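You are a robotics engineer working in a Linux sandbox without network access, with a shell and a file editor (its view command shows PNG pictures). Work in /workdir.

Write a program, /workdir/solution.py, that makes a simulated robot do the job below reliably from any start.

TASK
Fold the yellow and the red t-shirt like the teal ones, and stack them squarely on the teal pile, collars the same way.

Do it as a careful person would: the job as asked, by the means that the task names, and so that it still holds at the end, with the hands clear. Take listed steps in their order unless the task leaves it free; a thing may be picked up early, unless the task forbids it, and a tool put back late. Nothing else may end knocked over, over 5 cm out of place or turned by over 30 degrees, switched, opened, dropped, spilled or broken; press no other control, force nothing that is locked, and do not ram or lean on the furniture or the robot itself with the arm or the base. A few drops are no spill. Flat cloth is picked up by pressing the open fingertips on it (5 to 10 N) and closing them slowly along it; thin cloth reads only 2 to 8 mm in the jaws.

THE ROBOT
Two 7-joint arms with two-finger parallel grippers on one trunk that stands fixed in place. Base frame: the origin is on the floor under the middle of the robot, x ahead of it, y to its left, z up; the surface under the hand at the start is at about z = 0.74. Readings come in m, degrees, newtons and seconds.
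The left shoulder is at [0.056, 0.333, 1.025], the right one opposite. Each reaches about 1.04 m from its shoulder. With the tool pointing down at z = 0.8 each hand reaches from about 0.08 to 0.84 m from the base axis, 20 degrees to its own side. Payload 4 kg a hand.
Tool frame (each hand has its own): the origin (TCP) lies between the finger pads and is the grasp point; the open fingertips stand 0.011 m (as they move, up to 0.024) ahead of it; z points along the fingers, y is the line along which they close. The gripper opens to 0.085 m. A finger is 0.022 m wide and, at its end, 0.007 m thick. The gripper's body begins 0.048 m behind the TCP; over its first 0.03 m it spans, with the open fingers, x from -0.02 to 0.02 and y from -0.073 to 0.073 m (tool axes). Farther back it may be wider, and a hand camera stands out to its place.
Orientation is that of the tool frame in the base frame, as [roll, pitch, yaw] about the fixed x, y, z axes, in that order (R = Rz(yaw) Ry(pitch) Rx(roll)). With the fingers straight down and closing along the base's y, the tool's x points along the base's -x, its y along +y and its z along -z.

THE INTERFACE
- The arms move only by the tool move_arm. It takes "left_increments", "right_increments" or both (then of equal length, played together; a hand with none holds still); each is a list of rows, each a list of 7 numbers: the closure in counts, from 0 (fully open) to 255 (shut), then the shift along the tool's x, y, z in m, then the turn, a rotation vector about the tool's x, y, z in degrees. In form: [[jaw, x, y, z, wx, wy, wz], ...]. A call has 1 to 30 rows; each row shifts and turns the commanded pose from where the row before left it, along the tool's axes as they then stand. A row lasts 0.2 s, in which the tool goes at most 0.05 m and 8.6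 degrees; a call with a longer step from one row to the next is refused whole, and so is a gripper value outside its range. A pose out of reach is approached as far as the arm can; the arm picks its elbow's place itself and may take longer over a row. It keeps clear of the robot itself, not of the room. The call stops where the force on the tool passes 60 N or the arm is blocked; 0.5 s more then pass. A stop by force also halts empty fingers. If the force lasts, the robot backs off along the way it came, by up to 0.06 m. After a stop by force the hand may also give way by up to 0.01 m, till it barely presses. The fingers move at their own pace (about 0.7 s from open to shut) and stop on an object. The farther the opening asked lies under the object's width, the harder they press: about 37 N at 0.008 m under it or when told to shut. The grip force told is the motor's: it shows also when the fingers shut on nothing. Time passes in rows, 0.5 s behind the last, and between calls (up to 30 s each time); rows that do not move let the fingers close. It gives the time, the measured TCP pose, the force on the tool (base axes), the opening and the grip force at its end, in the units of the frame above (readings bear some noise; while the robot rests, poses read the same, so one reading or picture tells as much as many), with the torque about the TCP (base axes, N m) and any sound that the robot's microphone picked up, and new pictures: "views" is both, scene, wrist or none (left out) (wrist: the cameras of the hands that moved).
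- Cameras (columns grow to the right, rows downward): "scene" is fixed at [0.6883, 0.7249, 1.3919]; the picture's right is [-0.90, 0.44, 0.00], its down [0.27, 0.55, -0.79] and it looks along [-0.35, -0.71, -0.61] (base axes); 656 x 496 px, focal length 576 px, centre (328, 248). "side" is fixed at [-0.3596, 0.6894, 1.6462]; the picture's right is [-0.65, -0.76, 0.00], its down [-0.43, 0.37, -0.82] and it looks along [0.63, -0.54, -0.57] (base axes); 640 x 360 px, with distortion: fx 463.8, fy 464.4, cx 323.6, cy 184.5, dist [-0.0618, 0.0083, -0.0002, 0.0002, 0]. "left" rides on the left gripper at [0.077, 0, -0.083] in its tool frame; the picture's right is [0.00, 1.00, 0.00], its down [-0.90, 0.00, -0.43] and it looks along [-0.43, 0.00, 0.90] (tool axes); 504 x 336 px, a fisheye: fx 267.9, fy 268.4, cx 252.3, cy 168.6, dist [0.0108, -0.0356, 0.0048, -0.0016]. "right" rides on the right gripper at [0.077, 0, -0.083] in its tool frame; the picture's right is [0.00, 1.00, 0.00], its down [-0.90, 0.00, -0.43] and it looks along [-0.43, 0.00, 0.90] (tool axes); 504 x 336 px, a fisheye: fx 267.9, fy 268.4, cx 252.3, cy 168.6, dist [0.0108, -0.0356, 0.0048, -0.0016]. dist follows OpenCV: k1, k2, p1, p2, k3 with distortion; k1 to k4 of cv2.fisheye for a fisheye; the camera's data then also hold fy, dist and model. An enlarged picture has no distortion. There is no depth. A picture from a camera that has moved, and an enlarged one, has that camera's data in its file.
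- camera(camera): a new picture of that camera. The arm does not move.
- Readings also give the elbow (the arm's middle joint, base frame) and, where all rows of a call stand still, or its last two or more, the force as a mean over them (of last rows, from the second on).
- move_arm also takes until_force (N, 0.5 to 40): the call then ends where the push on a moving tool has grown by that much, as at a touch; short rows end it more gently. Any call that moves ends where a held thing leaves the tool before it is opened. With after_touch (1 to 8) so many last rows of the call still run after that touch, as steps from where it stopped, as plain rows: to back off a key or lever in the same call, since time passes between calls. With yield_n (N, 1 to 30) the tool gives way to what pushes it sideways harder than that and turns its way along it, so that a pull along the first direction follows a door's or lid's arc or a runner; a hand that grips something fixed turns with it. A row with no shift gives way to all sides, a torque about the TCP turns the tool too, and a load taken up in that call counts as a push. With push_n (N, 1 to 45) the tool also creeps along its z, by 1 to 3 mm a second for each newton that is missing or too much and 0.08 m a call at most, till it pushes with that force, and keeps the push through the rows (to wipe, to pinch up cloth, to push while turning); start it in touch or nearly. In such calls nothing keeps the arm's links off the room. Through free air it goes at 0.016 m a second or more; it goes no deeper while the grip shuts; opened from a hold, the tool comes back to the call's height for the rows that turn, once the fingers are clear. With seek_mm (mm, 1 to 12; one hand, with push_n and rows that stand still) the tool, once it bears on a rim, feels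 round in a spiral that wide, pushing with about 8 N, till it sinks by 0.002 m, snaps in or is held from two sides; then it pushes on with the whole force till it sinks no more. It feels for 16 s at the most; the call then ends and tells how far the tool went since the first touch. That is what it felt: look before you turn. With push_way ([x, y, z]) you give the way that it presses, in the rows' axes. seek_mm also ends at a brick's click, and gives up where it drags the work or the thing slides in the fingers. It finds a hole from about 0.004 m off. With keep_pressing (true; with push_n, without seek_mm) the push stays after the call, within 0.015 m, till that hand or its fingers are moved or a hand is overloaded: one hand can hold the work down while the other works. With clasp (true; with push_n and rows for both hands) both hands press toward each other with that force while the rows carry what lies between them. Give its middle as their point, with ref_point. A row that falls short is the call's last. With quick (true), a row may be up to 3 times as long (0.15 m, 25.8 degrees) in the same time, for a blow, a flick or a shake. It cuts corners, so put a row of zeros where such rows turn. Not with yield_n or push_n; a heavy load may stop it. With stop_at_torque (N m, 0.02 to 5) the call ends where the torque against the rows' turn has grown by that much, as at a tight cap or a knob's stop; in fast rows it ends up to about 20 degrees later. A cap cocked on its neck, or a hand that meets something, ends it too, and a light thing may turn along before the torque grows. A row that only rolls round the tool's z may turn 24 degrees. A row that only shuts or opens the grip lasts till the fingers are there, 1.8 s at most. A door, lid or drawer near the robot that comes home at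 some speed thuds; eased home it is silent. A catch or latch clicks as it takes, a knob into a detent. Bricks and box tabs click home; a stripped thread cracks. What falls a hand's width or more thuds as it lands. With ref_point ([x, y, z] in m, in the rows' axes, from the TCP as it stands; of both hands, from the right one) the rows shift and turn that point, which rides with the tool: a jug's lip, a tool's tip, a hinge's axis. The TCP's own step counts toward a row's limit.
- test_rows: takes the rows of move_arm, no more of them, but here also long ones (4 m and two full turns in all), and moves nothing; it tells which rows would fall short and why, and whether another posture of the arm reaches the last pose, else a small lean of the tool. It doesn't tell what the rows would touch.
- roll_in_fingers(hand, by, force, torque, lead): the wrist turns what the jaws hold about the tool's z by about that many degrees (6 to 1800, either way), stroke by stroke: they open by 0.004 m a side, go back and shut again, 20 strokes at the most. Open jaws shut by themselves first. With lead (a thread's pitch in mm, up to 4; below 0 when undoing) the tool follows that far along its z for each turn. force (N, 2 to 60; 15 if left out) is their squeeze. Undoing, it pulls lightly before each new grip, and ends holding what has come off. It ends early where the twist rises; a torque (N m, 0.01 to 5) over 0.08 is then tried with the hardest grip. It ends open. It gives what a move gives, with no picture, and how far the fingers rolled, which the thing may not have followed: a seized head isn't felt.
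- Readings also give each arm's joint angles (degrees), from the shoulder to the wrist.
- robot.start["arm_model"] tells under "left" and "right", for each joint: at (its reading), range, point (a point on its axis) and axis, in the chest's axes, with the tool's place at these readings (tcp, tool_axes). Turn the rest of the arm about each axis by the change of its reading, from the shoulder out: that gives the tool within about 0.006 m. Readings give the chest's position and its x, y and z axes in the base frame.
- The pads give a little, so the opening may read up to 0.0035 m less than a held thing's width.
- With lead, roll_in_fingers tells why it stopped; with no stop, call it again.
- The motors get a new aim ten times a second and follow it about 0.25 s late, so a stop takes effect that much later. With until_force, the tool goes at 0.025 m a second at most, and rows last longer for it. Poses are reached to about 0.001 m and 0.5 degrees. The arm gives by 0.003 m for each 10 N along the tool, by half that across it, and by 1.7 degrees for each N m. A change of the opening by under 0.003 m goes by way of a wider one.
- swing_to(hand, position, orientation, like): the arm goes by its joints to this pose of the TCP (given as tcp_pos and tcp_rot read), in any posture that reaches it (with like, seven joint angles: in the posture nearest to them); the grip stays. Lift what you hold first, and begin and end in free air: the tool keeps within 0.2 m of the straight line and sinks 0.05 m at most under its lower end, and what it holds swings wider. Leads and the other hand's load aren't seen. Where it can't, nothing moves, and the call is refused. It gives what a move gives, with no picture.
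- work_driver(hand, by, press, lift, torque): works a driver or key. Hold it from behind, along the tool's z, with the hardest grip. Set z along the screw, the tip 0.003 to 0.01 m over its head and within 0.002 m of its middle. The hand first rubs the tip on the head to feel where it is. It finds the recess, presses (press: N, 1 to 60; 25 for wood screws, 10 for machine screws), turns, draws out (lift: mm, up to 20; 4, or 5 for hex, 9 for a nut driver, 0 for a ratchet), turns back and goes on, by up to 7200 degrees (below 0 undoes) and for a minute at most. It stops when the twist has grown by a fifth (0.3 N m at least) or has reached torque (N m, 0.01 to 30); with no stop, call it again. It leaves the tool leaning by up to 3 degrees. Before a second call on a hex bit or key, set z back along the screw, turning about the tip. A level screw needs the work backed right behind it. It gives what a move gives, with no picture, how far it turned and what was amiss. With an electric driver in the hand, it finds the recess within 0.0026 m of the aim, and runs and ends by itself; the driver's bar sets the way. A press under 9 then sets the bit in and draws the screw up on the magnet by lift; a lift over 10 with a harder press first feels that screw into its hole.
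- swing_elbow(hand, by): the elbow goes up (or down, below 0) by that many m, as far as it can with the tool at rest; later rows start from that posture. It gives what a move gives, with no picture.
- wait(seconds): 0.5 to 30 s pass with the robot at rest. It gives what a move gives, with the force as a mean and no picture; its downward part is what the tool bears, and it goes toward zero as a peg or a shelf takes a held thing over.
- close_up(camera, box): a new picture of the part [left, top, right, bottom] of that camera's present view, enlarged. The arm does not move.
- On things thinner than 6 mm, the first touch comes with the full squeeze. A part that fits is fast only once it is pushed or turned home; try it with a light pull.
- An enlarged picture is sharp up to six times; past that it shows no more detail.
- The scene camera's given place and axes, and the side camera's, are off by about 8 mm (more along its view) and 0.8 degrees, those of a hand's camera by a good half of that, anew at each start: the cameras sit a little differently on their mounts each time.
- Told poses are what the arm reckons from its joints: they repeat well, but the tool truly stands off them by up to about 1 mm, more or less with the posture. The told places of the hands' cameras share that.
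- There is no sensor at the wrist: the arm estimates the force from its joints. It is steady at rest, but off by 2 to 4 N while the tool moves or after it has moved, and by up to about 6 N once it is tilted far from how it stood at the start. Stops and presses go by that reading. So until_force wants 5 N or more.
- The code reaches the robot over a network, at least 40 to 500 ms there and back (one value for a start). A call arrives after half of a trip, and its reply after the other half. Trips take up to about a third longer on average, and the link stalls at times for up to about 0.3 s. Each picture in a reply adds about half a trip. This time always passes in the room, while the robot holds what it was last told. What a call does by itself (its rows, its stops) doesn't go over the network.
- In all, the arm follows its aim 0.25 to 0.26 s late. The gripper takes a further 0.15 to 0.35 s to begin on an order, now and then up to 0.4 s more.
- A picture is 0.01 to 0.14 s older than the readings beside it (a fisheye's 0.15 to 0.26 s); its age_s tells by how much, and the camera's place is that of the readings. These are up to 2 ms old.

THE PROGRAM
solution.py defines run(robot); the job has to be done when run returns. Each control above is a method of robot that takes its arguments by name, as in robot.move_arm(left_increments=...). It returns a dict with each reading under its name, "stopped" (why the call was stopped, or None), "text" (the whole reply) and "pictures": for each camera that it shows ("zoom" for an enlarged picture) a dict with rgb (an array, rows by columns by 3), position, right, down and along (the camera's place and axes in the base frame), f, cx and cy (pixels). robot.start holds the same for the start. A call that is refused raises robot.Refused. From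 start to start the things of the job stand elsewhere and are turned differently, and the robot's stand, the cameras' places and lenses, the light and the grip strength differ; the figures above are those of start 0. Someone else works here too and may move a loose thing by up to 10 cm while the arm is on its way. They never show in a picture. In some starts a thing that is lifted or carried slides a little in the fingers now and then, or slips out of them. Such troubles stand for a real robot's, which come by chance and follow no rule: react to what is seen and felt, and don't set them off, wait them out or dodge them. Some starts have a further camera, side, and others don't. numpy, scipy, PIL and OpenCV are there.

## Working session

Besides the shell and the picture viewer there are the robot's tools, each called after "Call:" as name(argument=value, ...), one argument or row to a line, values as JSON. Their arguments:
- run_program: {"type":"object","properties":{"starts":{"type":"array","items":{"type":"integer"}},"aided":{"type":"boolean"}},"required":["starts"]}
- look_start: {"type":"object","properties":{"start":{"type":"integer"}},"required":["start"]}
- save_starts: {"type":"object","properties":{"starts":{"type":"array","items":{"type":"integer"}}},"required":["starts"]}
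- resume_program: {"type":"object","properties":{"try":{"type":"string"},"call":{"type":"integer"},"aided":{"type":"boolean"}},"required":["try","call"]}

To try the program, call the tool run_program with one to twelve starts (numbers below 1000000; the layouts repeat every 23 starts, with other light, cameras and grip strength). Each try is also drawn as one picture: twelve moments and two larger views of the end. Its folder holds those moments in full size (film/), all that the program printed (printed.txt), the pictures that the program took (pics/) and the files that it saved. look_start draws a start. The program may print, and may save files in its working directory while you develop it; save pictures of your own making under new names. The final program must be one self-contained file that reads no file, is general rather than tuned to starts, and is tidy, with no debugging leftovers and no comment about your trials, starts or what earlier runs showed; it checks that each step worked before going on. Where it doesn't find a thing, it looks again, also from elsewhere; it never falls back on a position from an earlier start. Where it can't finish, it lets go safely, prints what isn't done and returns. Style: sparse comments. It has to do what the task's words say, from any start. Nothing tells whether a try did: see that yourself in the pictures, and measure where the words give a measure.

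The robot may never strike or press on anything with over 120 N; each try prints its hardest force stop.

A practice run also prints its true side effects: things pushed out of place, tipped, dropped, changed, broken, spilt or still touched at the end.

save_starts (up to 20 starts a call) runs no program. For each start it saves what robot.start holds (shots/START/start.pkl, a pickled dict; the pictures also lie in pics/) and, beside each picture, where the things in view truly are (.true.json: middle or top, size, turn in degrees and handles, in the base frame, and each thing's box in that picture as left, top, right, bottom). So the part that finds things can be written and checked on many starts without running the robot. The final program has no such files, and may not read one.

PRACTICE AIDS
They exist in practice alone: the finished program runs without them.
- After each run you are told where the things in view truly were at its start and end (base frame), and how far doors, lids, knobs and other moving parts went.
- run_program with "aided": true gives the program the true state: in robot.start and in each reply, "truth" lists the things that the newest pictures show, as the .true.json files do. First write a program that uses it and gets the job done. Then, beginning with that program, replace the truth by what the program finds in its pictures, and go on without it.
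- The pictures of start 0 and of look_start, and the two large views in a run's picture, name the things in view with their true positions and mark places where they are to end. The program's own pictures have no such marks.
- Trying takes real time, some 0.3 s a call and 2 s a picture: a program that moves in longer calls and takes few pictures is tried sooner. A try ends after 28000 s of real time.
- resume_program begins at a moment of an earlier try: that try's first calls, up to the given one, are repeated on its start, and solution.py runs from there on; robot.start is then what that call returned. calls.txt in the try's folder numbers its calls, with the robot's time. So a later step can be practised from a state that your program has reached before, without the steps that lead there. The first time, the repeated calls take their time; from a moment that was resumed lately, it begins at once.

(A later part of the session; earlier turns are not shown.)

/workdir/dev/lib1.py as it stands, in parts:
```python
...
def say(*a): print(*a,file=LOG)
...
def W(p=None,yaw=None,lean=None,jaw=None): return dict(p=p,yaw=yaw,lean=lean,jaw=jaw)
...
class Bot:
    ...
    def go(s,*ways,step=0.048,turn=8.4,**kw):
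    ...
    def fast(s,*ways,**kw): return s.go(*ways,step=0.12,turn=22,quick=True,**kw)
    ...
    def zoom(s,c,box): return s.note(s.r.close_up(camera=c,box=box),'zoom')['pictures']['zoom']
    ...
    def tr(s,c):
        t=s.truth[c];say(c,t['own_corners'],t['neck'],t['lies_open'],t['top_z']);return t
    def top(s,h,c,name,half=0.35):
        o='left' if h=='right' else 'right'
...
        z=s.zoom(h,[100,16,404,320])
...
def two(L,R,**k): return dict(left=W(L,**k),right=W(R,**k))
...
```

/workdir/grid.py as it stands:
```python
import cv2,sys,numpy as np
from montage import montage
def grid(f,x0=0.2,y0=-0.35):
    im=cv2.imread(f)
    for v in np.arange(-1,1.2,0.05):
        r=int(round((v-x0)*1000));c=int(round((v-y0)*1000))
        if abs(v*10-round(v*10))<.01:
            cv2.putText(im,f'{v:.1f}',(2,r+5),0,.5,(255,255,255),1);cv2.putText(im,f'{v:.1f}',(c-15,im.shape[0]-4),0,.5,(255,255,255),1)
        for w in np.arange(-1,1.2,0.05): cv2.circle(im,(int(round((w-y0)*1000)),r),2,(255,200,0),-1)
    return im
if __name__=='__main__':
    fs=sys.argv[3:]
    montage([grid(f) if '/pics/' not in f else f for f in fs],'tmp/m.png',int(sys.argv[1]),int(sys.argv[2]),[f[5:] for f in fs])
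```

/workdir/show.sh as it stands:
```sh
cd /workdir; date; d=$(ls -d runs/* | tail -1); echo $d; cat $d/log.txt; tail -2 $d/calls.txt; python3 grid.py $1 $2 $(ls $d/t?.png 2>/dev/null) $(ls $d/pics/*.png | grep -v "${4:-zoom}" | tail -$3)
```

View /workdir/tmp/m.png

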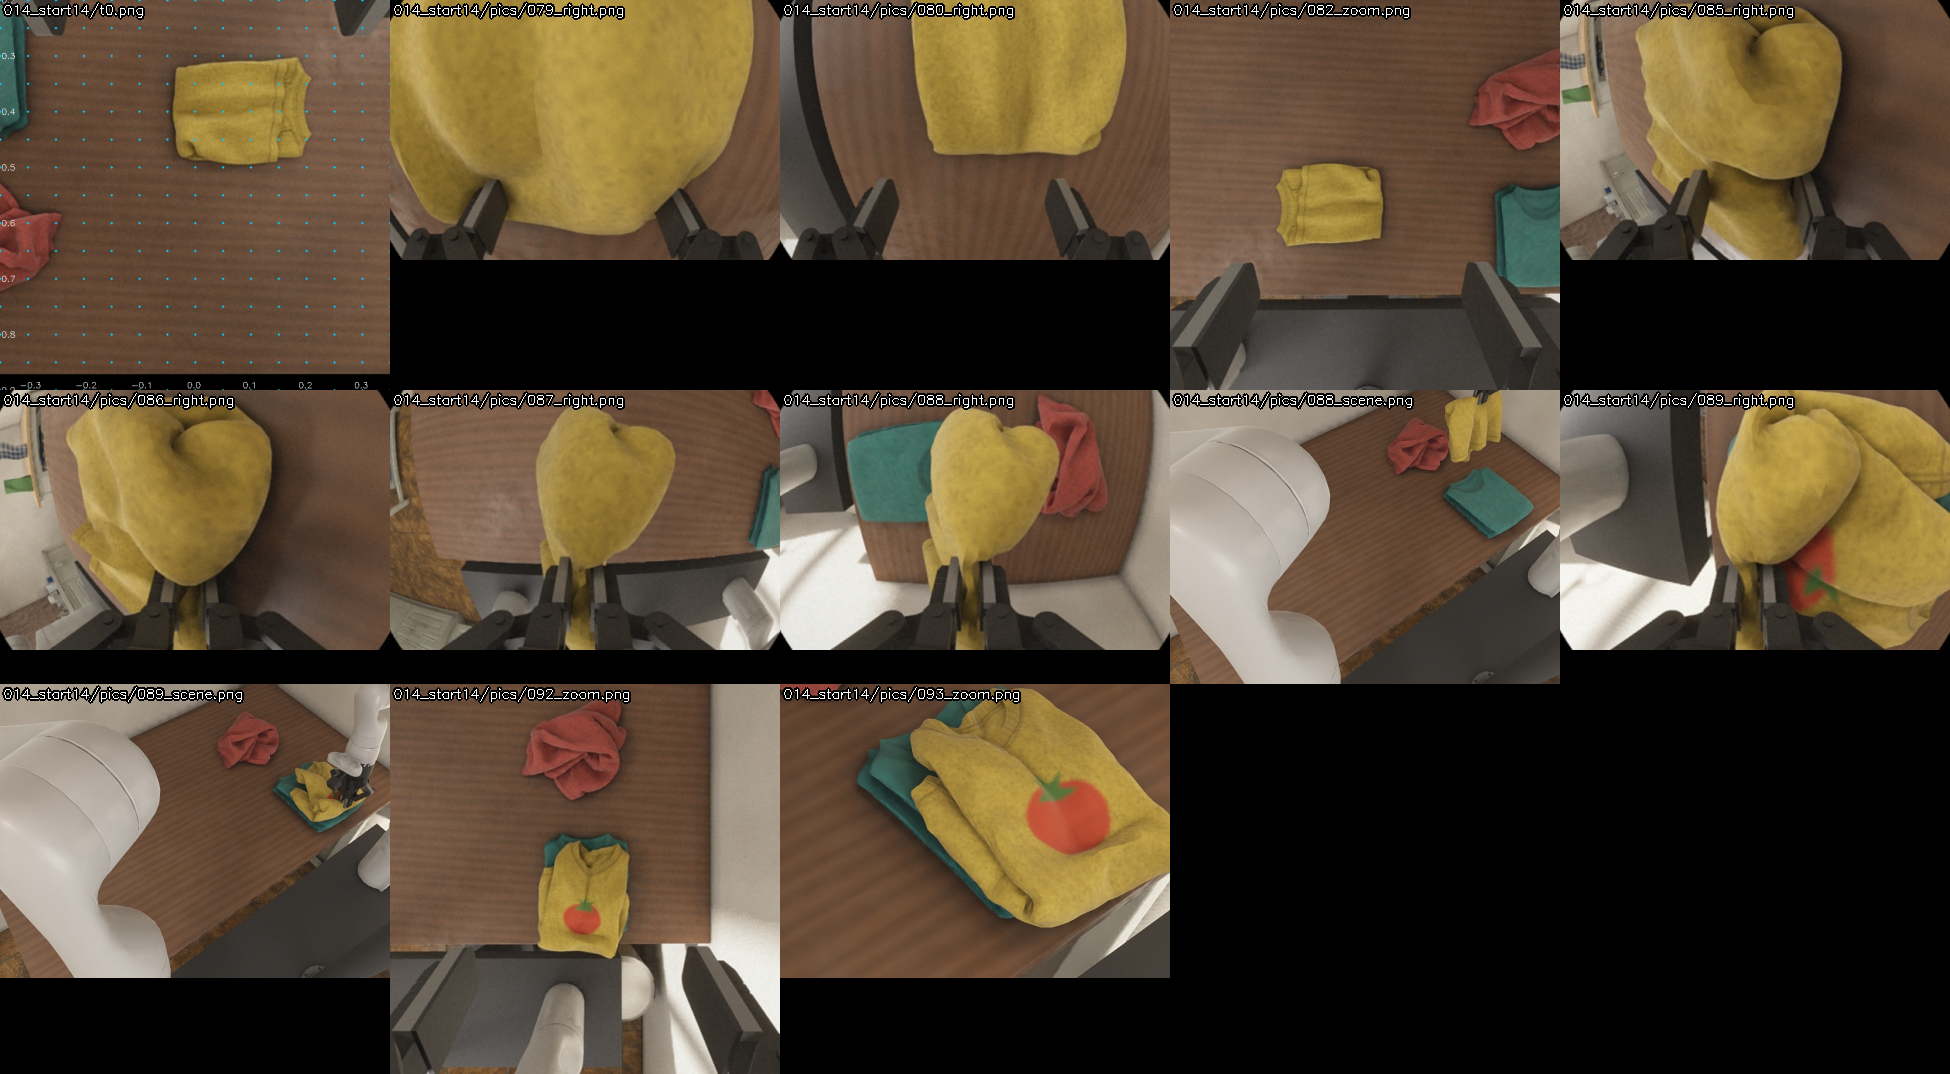

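```bash
cd /workdir
cat > dev/e10.py <<'E'
def main(b):
    o=np.array([0.315,0.075]);u=np.array([1,0.04]);v=np.array([0,1]);F=lambda a,c:o+a*u+c*v
    R=lambda a,z,c=0,**k:dict(right=W([*F(a,c),z],**k))
    a=np.radians(35);lean=(35,1)
    def tip(s,z,w): return R(s-0.022*np.sin(a)+(w/2+0.007)*np.cos(a),z+0.022*np.cos(a)+(w/2+0.007)*np.sin(a),yaw=272,lean=lean,jaw=255*(1-w/0.085))
    b.fast(tip(-0.03,0.82,0.055));b.go(tip(-0.02,0.739,0.055),tip(0.008,0.739,0.055),views='wrist')
    b.go(dict(tip(0.03,0.741,0),n=5),dict(n=2),views='wrist')
    b.go(R(0.07,0.9,lean=(20,0)),R(0.14,1.0,lean=(0,0)),views='both')
    G=lambda y,z,**k:dict(right=W([0.33,-0.383+y,z],**k))
    b.go(G(0.1,1.0,yaw=180),views='both');b.tr('yellow')
    b.go(G(0.09,0.97),G(-0.03,0.85,lean=(0,15)),G(-0.05,0.825,lean=(0,20)),views='both');b.go(G(-0.05,0.825,jaw=150),G(-0.07,0.83),G(-0.08,0.9))
    b.top('right',(0.42,-0.38),'x1');b.tr('yellow');b.zoom('scene',[420,130,620,280])
E
cat dev/lib1.py dev/e10.py > solution.py
```

```text
(no output)
```

Call:
resume_program(
  try="014_start14",
  call=50,
  aided=true,
)

```text
start 14: the program ran to its end; ended at 169 s after 10 calls; force stops 0; side effects: none; picture: runs/015_start14/film.png
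truly, at the start (base frame, m): yellow t-shirt middle [0.452, 0.307, 0.766], its own corners (two of the hem, then the upper outer ends) [[0.471, 0.307, 0.741], [0.42, 0.35, 0.741], [0.387, 0.376, 0.745], [0.539, 0.26, 0.741]], the middle of its top edge [0.413, 0.415, 0.741], 24% lying open; red t-shirt middle [0.643, -0.368, 0.766], its own corners (two of the hem, then the upper outer ends) [[0.661, -0.373, 0.741], [0.621, -0.319, 0.741], [0.595, -0.286, 0.745], [0.717, -0.434, 0.741]], the middle of its top edge [0.63, -0.254, 0.741], 24% lying open; folded teal t-shirt middle [0.335, -0.385, 0.771], turned -89.0 degrees; folded teal t-shirt middle [0.345, -0.381, 0.75], turned -91.0 degrees
truly, at the end (base frame, m): yellow t-shirt middle [0.318, -0.371, 0.798], its own corners (two of the hem, then the upper outer ends) [[0.387, -0.276, 0.746], [0.4, -0.412, 0.783], [0.349, -0.328, 0.786], [0.346, -0.374, 0.804]], the middle of its top edge [0.416, -0.361, 0.783], 27% lying open; red t-shirt middle [0.643, -0.368, 0.766], its own corners (two of the hem, then the upper outer ends) [[0.661, -0.373, 0.741], [0.621, -0.319, 0.741], [0.595, -0.286, 0.745], [0.717, -0.434, 0.741]], the middle of its top edge [0.63, -0.254, 0.741], 24% lying open
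```

```bash
cd /workdir; bash /workdir/show.sh 5 390 10 'xx' | sed 's/ l \[.*\] r / r /'
```

```text
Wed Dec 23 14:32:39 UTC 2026
runs/015_start14
[0] start t=149.8 real=0 r [0.391 0.002 1.25 ] w0.0851 F[0 0 1]
[1] move5 t=153.5 real=2 r [0.301 0.074 0.858] w0.0553 F[0 0 2]
[2] move3 t=155.4 real=5 r [0.34  0.076 0.776] w0.0553 F[-1  1  1]
[3] move7 t=158.2 real=23 r [0.339 0.076 0.767] w0.0085 F[2 1 8]
[4] move6 t=160.3 real=38 r [0.454 0.08  0.996] w0.0076 F[-1  1 -1]
[5] move12 t=163.3 real=55 r [ 0.329 -0.282  1.001] w0.0076 F[0 1 0]
yellow [[0.397, -0.288, 0.776], [0.402, -0.301, 0.953], [0.357, -0.295, 0.863], [0.349, -0.284, 0.93]] [0.424, -0.299, 0.894] 0.11 1.01
[6] move6 t=165.3 real=72 r [ 0.329 -0.434  0.825] w0.0076 F[0 2 2]
[7] move4 t=166.8 real=80 r [ 0.331 -0.463  0.9  ] w0.0347 F[-1  1  0]
[8] move4 t=169.0 real=82 r [ 0.312 -0.382  1.25 ] w0.0851 F[-2  1  1]
yellow [[0.387, -0.276, 0.746], [0.4, -0.412, 0.783], [0.349, -0.328, 0.786], [0.346, -0.374, 0.804]] [0.416, -0.361, 0.783] 0.27 0.831
59 169.1 s close_up
60 169.2 s close_up
```

View /workdir/tmp/m.png

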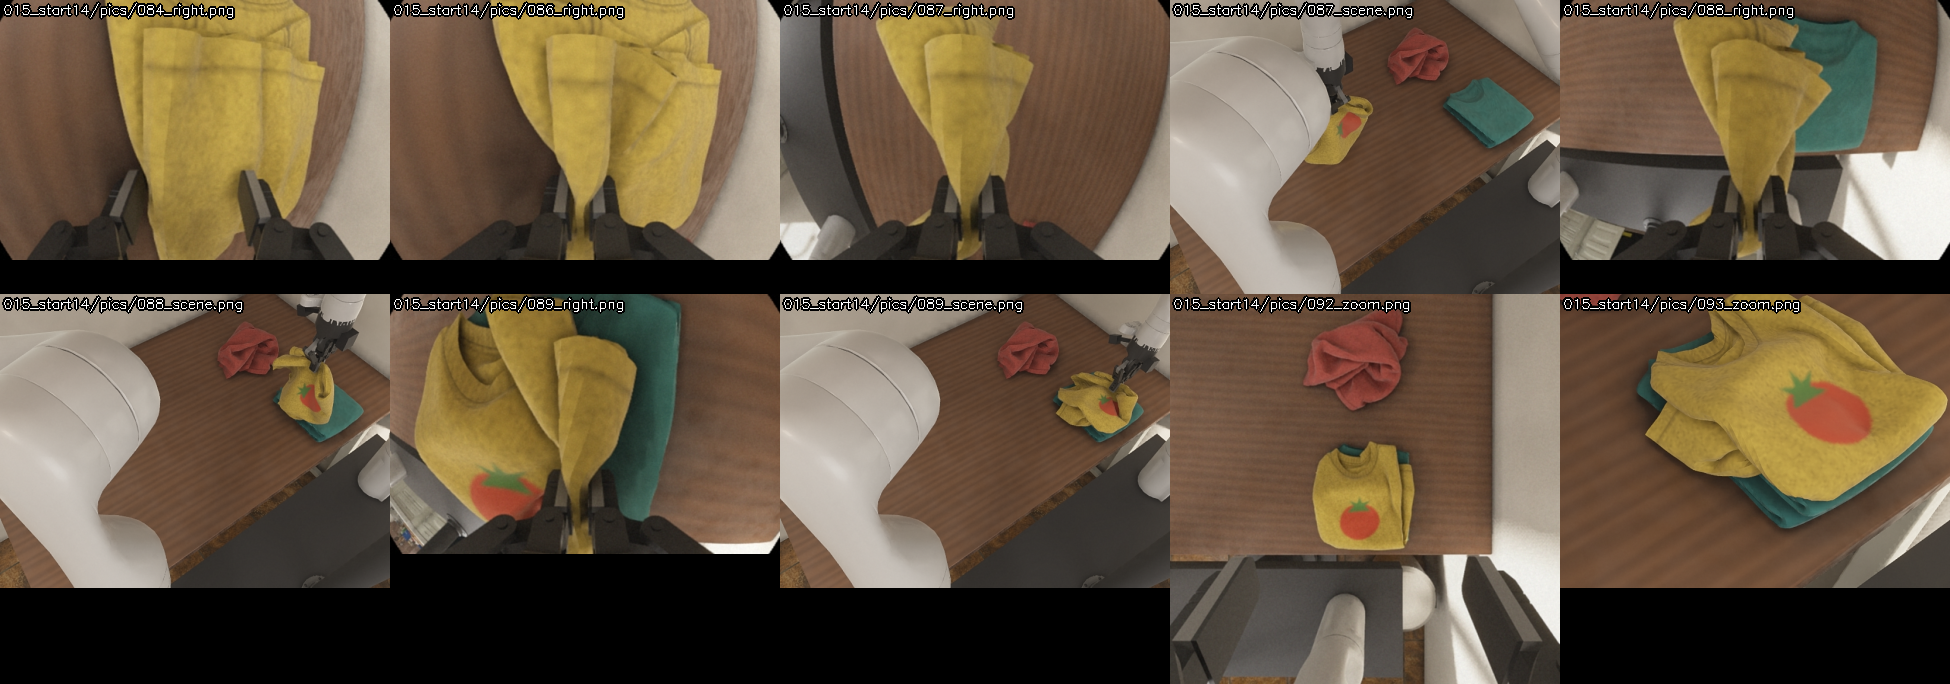

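```bash
cd /workdir
cat > dev/e11.py <<'E'
def main(b):
    R=lambda p,**k:dict(right=W(p,**k))
    b.fast(R([0.40,0.075,0.85],yaw=180,lean=(0,0),jaw=0))
    b.go(R([0.40,0.075,0.80]),R([0.40,0.075,0.758]),dict(n=1),R([0.42,0,0.758],yaw=268),R([0.42,0,0.85]))
    z=b.top('right',(0.5,0),'t0');t=b.tr('yellow');say(t['corners'])
    im=cv2.imread('t0.png').astype(float);m=(im[...,1]/(im[...,0]+1)>1.9);X,Y=np.nonzero(m);X=X*0.001+0.2;Y=Y*0.001-0.35
    x=np.percentile(X,99)-0.003;k=X>x-0.04;y0,y1=np.percentile(Y[k],[0.5,99.5]);say(x,y0,y1)
    yl,yr=y1-0.022,y0+0.022
    P=lambda x,z,dy=0,e=0,**k:two([x,yl+0.008+dy+e,z-0.0008],[x,yr-0.004+dy-e,z+0.0015],**k)
    b.fast(dict(left=W([x,yl+0.03,0.9],270,(0,-22),90),right=W([x,yr-0.03,0.9],90,(0,10),90)))
    b.go(P(x-0.012,0.81),P(x-0.012,0.764),dict(n=1),dict(P(x-0.035,0.766,jaw=255),n=6),dict(n=2),views='both')
    dy=-0.383-(yl+yr)/2
    b.go(P(x-0.09,0.9),P(x-0.17,1.05),P(0.47,1.06,dy),views='both');b.tr('yellow')
    b.go(P(0.45,1.02,dy),P(0.30,0.86,dy),P(0.265,0.82,dy),views='both');b.go(P(0.265,0.82,dy,jaw=150),P(0.25,0.825,dy),P(0.25,0.9,dy))
    b.top('right',(0.42,-0.38),'x1');b.tr('yellow');b.zoom('scene',[420,130,620,280])
E
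cat dev/lib1.py dev/e11.py > solution.py
```

```text
(no output)
```

Call:
resume_program(
  try="014_start14",
  call=50,
  aided=true,
)

```text
start 14: the program ran to its end; ended at 177 s after 12 calls; force stops 0; side effects: none; picture: runs/016_start14/film.png
truly, at the start (base frame, m): yellow t-shirt middle [0.452, 0.307, 0.766], its own corners (two of the hem, then the upper outer ends) [[0.471, 0.307, 0.741], [0.42, 0.35, 0.741], [0.387, 0.376, 0.745], [0.539, 0.26, 0.741]], the middle of its top edge [0.413, 0.415, 0.741], 24% lying open; red t-shirt middle [0.643, -0.368, 0.766], its own corners (two of the hem, then the upper outer ends) [[0.661, -0.373, 0.741], [0.621, -0.319, 0.741], [0.595, -0.286, 0.745], [0.717, -0.434, 0.741]], the middle of its top edge [0.63, -0.254, 0.741], 24% lying open; folded teal t-shirt middle [0.335, -0.385, 0.771], turned -89.0 degrees; folded teal t-shirt middle [0.345, -0.381, 0.75], turned -91.0 degrees
truly, at the end (base frame, m): yellow t-shirt middle [0.31, -0.375, 0.799], its own corners (two of the hem, then the upper outer ends) [[0.349, -0.328, 0.783], [0.376, -0.424, 0.789], [0.344, -0.319, 0.786], [0.36, -0.386, 0.787]], the middle of its top edge [0.448, -0.363, 0.783], 27% lying open; red t-shirt middle [0.643, -0.368, 0.766], its own corners (two of the hem, then the upper outer ends) [[0.661, -0.373, 0.741], [0.621, -0.319, 0.741], [0.595, -0.286, 0.745], [0.717, -0.434, 0.741]], the middle of its top edge [0.63, -0.254, 0.741], 24% lying open
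```

```bash
cd /workdir; bash /workdir/show.sh 5 390 9 'xx'
```

```text
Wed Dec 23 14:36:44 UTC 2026
runs/016_start14
[0] start t=149.8 real=0 l [0.42 0.45 1.05] w0.0851 F[2 0 2] r [0.391 0.002 1.25 ] w0.0851 F[0 0 1]
[1] move4 t=151.2 real=1 l [0.42 0.45 1.05] w0.0851 F[0 1 1] r [0.402 0.074 0.85 ] w0.0851 F[0 0 2]
[2] move17 t=155.1 real=21 l [0.42 0.45 1.05] w0.0851 F[1 1 0] r [ 0.419 -0.     0.849] w0.0851 F[0 1 0]
[3] move5 t=157.5 real=23 l [0.42 0.45 1.05] w0.0851 F[2 0 1] r [0.39  0.003 1.25 ] w0.0851 F[0 2 1]
yellow [[0.361, 0.044, 0.756], [0.335, -0.013, 0.749], [0.385, 0.063, 0.756], [0.391, -0.007, 0.754]] [0.298, 0.015, 0.742] 0.27 0.782
[[0.301, -0.072, 0.749], [0.513, -0.077, 0.751], [0.523, 0.077, 0.764], [0.312, 0.098, 0.75]]
0.518 -0.07899999999999996 0.08300000000000002
[5] move5 t=160.7 real=26 l [0.52  0.092 0.901] w0.0553 F[ 0  1 -1] r [ 0.518 -0.087  0.9  ] w0.0547 F[-1  1  1]
[6] move12 t=164.2 real=50 l [0.486 0.068 0.773] w0.0085 F[ 3  2 14] r [ 0.485 -0.06   0.772] w0.0076 F[2 2 8]
[7] move16 t=168.9 real=86 l [ 0.471 -0.318  1.047] w0.0085 F[ 1  2 -1] r [ 0.472 -0.445  1.059] w0.0072 F[-2  0 -1]
yellow [[0.451, -0.338, 0.892], [0.457, -0.42, 0.877], [0.452, -0.331, 0.912], [0.465, -0.396, 0.911]] [0.472, -0.374, 0.821] 0.08 1.061
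[8] move8 t=171.2 real=109 l [ 0.268 -0.319  0.821] w0.0085 F[2 2 4] r [ 0.264 -0.447  0.823] w0.0072 F[1 2 2]
[9] move4 t=173.4 real=125 l [ 0.249 -0.316  0.896] w0.0353 F[1 2 0] r [ 0.25  -0.447  0.9  ] w0.0353 F[-1  0  0]
[10] move7 t=176.7 real=127 l [0.418 0.451 1.048] w0.0353 F[2 0 1] r [ 0.31  -0.381  1.25 ] w0.0851 F[0 0 0]
yellow [[0.349, -0.328, 0.783], [0.376, -0.424, 0.789], [0.344, -0.319, 0.786], [0.36, -0.386, 0.787]] [0.448, -0.363, 0.783] 0.27 0.841
61 176.8 s close_up
62 176.9 s close_up
```

View /workdir/tmp/m.png

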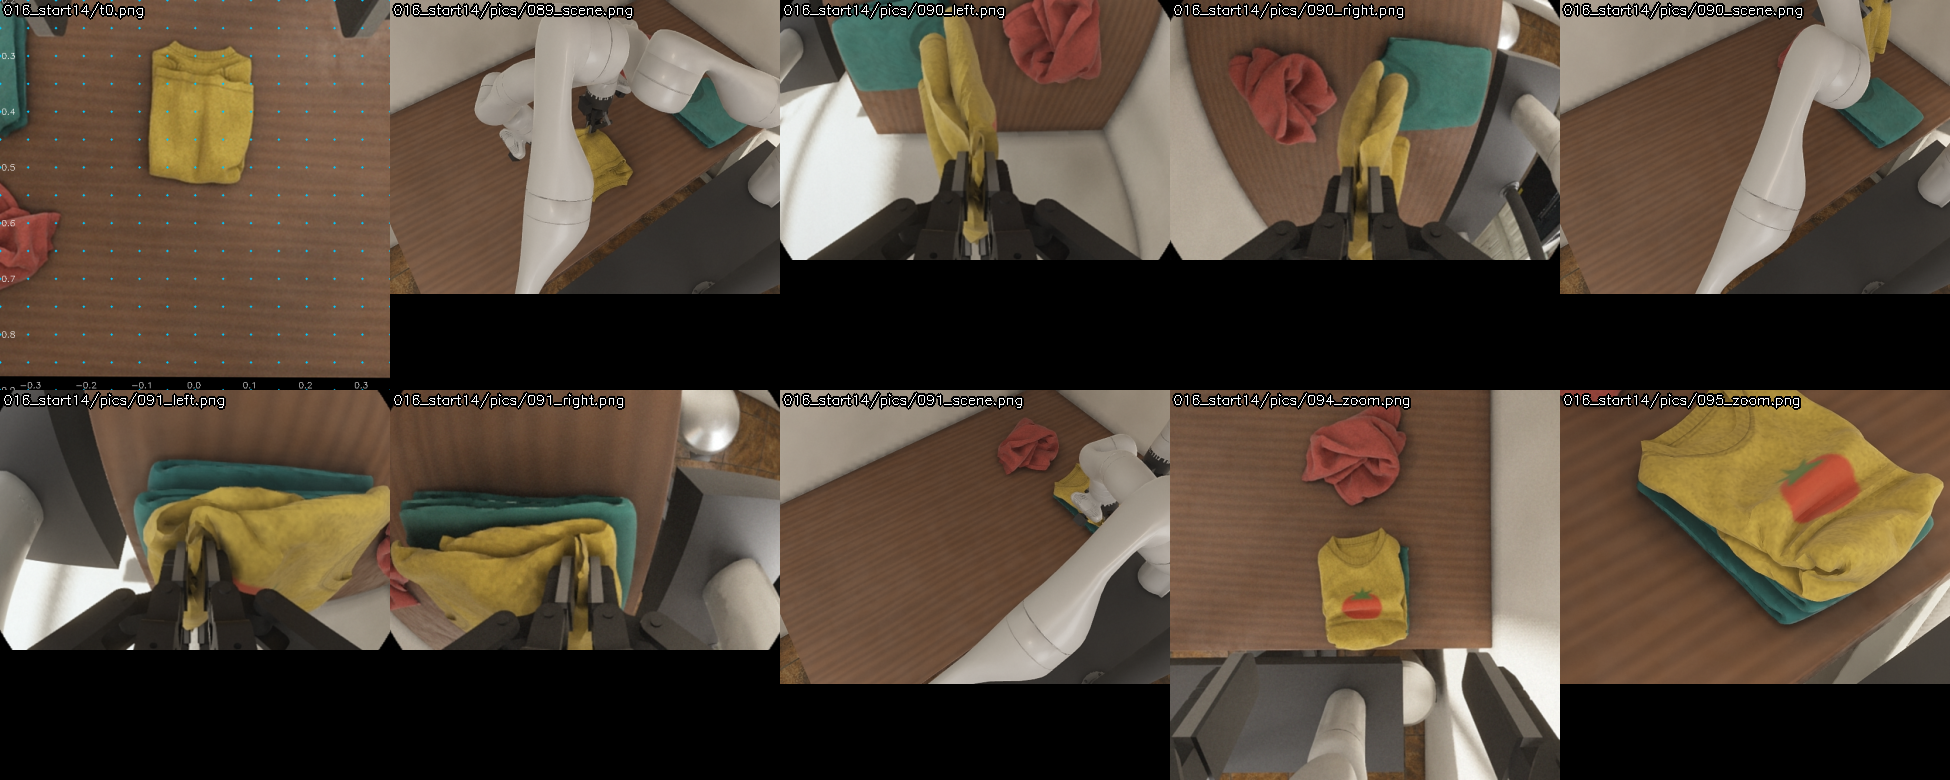

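```bash
cd /workdir && ls && cat dev/lib1.py
```

```text
dev
grid.py
montage.py
pics
runs
shots
show.sh
solution.py
start0
tmp
import numpy as np, time, pickle, cv2, os
from scipy.spatial.transform import Rotation as Rot
HANDS=('left','right')
DOWN=Rot.from_matrix(np.diag([-1.,1,-1]))
SH={'left':np.array([0.06,0.33,1.025]),'right':np.array([0.06,-0.33,1.025])}
LOG=open('log.txt','w',buffering=1)
def say(*a): print(*a,file=LOG)
def tool_dir(lean):
    a=np.radians(np.hypot(*lean));u=np.array(lean)/(np.hypot(*lean)+1e-9)
    return np.array([*(u*np.sin(a)),-np.cos(a)])
def ori(yaw,lean=(0,0)):
    return Rot.from_rotvec([lean[1],-lean[0],0],degrees=True)*Rot.from_euler('z',yaw,degrees=True)*DOWN
def strain(h,p,lean):
    z=tool_dir(lean);w=p-0.31*z-SH[h];d=np.linalg.norm(w)
    if d>0.715: return 1
    if d<0.275 or np.hypot(w[0],w[1])<0.12: return -1
    u=w/d;up=np.array([0,0,1.])-u*u[2];up/=np.linalg.norm(up)
    a=(0.42**2-0.314**2+d*d)/(2*d);e=u*a+up*np.sqrt(0.42**2-a*a)
    return 1 if np.degrees(np.arccos((w-e)@z/0.314))>108 else 0
def fit_lean(h,p,lean):
    lean=np.array(lean,float);s=strain(h,p,lean)
    if not s: return lean
    r=(p-SH[h])[:2];r/=np.linalg.norm(r)
    for k in np.arange(0.5,90,0.5):
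        if not strain(h,p,lean+s*k*r): return lean+s*k*r
    return lean
def W(p=None,yaw=None,lean=None,jaw=None): return dict(p=p,yaw=yaw,lean=lean,jaw=jaw)
def project(c,P):
    d=P-c['position'];x=d@c['right'];y=d@c['down'];z=d@c['along']
    if c.get('model')=='fisheye':
        r=np.hypot(x,y)+1e-12;t=np.arctan2(r,z);k=c['dist'];td=t*(1+k[0]*t**2+k[1]*t**4+k[2]*t**6+k[3]*t**8);td=np.where(t>1.3,9,td);u=x/r*td;v=y/r*td
    else:
        z=np.maximum(z,1e-3);u=x/z;v=y/z
        if c.get('model'):
            k=c['dist'];r2=np.minimum(u*u+v*v,2);g=1+k[0]*r2+k[1]*r2*r2;u,v=u*g,v*g
    return np.stack([c['cx']+c['f']*u,c['cy']+c.get('fy',c['f'])*v],-1)
def ortho(c,x0,x1,y0,y1,z=0.745,res=0.001):
    X,Y=np.meshgrid(np.arange(x0,x1,res),np.arange(y0,y1,res),indexing='ij')
    uv=project(c,np.stack([X,Y,np.full_like(X,z)],-1)).astype(np.float32)
    return cv2.remap(c['rgb'],uv[...,0],uv[...,1],cv2.INTER_CUBIC)
class Bot:
    def __init__(s,robot):
        s.r=robot;s.st=robot.start;s.truth={};s.n=0;s.log=[]
        s.t0=time.time();s.note(s.st,'start');s.cur={}
        for h in HANDS:
            z=s.rot(h).apply([0,0,1]);a=np.degrees(np.arccos(-z[2]));lean=z[:2]/(np.hypot(*z[:2])+1e-9)*a
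            yaw=(ori(0,lean).inv()*s.rot(h)).as_rotvec(degrees=True)[2]*-1
            yaw=(yaw+20)%360-20 if h=='left' else (yaw-20)%360+20
            jaw=255 if s.st[h+'_grasp_force']>3 else int(np.clip(255*(1-s.st[h+'_gripper_width']/0.085),0,255))
            s.cur[h]=dict(p=s.pos(h),yaw=yaw,lean=lean,jaw=jaw)
    def note(s,st,what):
        for t in st.get('truth') or []: s.truth[t['name'].split()[0]]=t
        s.log.append(st);s.n+=1
        if 'left_tcp_pos' in st:
            s.st=st
            say(f"[{s.n-1}] {what} t={st['time']} real={time.time()-s.t0:.0f}",*[f"{h[0]} {np.round(st[h+'_tcp_pos'],3)} w{st[h+'_gripper_width']:.4f} F{np.round(st[h+'_contact_force']).astype(int)}" for h in HANDS],
              *[l[:150] for l in st['text'].split('\n') if not l.startswith(('left_','right_','time','chest','left joints','right joints','truth'))])
        return st
    def pos(s,h): return np.array(s.st[h+'_tcp_pos'])
    def rot(s,h): return Rot.from_euler('xyz',s.st[h+'_tcp_rot'],degrees=True)
    def go(s,*ways,step=0.048,turn=8.4,**kw):
        hands=[h for h in HANDS if any(h in w for w in ways)]
        rows={h:[] for h in hands};last={h:(s.pos(h),s.rot(h)) for h in hands}
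        for h in hands: s.cur[h]['p']=s.pos(h)
        for w in ways:
            tg={h:{k:(s.cur[h][k] if w.get(h,{}).get(k) is None else np.array(w[h][k],float)) for k in s.cur[h]} for h in hands}
            n=w.get('n',1)
            while True:
                new={};over=0;end={}
                for h in hands:
                    p0,R0=last[h];new[h]=[]
                    for i in range(1,n+1):
                        q={k:s.cur[h][k]+(tg[h][k]-s.cur[h][k])*i/n for k in tg[h]}
                        R=ori(q['yaw'],fit_lean(h,q['p'],q['lean']))
                        d=R0.inv().apply(q['p']-p0);rv=(R0.inv()*R).as_rotvec(degrees=True)
                        over=max(over,np.linalg.norm(d)/w.get('step',step),np.linalg.norm(rv)/w.get('turn',turn),abs(tg[h]['yaw']-s.cur[h]['yaw'])/n/30)
                        new[h].append([int(round(float(q['jaw']))),*d.tolist(),*rv.tolist()]);p0,R0=q['p'],R
                    end[h]=(p0,R0)
                if over<=1 or n>90: break
                n=max(n+1,int(n*min(over,1.5)))
            for h in hands: rows[h]+=new[h];s.cur[h]=tg[h]
            last=end
        N=len(rows[hands[0]]);views=kw.pop('views',None)
        for a in range(0,N,30):
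            k=dict(kw)
            if views and a+30>=N:k['views']=views
            st=s.note(s.r.move_arm(**{h+'_increments':rows[h][a:a+30] for h in hands},**k),f'move{min(30,N-a)}')
            if 'out of reach' in st['text'] or 'left the tool' in st['text']: raise RuntimeError('reach')
            if st['stopped']: break
        return st
    def fast(s,*ways,**kw): return s.go(*ways,step=0.12,turn=22,quick=True,**kw)
    def cam(s,c): return s.note(s.r.camera(camera=c),'cam')['pictures'][c]
    def zoom(s,c,box): return s.note(s.r.close_up(camera=c,box=box),'zoom')['pictures']['zoom']
    def save(s): pickle.dump(s.log,open('log.pkl','wb'))
    def tr(s,c):
        t=s.truth[c];say(c,t['own_corners'],t['neck'],t['lies_open'],t['top_z']);return t
    def top(s,h,c,name,half=0.35):
        o='left' if h=='right' else 'right'
        s.fast({h:W([c[0]-0.11,c[1],1.25],180,(25,0),0),o:W([0.42,0.45 if o=='left' else -0.45,1.05],None,(0,0))})
        z=s.zoom(h,[100,16,404,320])
        cv2.imwrite(name+'.png',ortho(z,0.2,0.9,c[1]-half,c[1]+half)[...,::-1]);return z
def run(robot):
    b=Bot(robot)
    try: main(b)
    except RuntimeError as e: print(e)
    finally: b.save()
def two(L,R,**k): return dict(left=W(L,**k),right=W(R,**k))
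def pinch(b,PL,PR,yl,yr,jaw=130,z=0.7635,ll=(0,0),lr=(0,0),views=None):
    b.fast(dict(left=W([*PL,0.87],yl,ll,jaw),right=W([*PR,0.87],yr,lr,jaw)),two([*PL,0.79],[*PR,0.79]))
    b.go(two([*PL,z],[*PR,z]),dict(n=1),two(None,None,jaw=255),views=views)
def stretch(b,d=0.08):
    L,R=b.pos('left'),b.pos('right');u=(L-R)/np.linalg.norm(L-R)
    b.go(two(L+u*d,R-u*d),until_force=5,views='scene');b.tr('yellow')
    return np.linalg.norm(b.pos('left')-b.pos('right'))

def frame(b,c='yellow'):
    t=b.tr(c);oc=np.array(t['own_corners'])[:,:2];o=(oc[0]+oc[1])/2
    u=np.array(t['neck'][:2])-o;u/=np.linalg.norm(u);v=np.array([u[1],-u[0]])
    return lambda a,c:o+a*u+c*v
```

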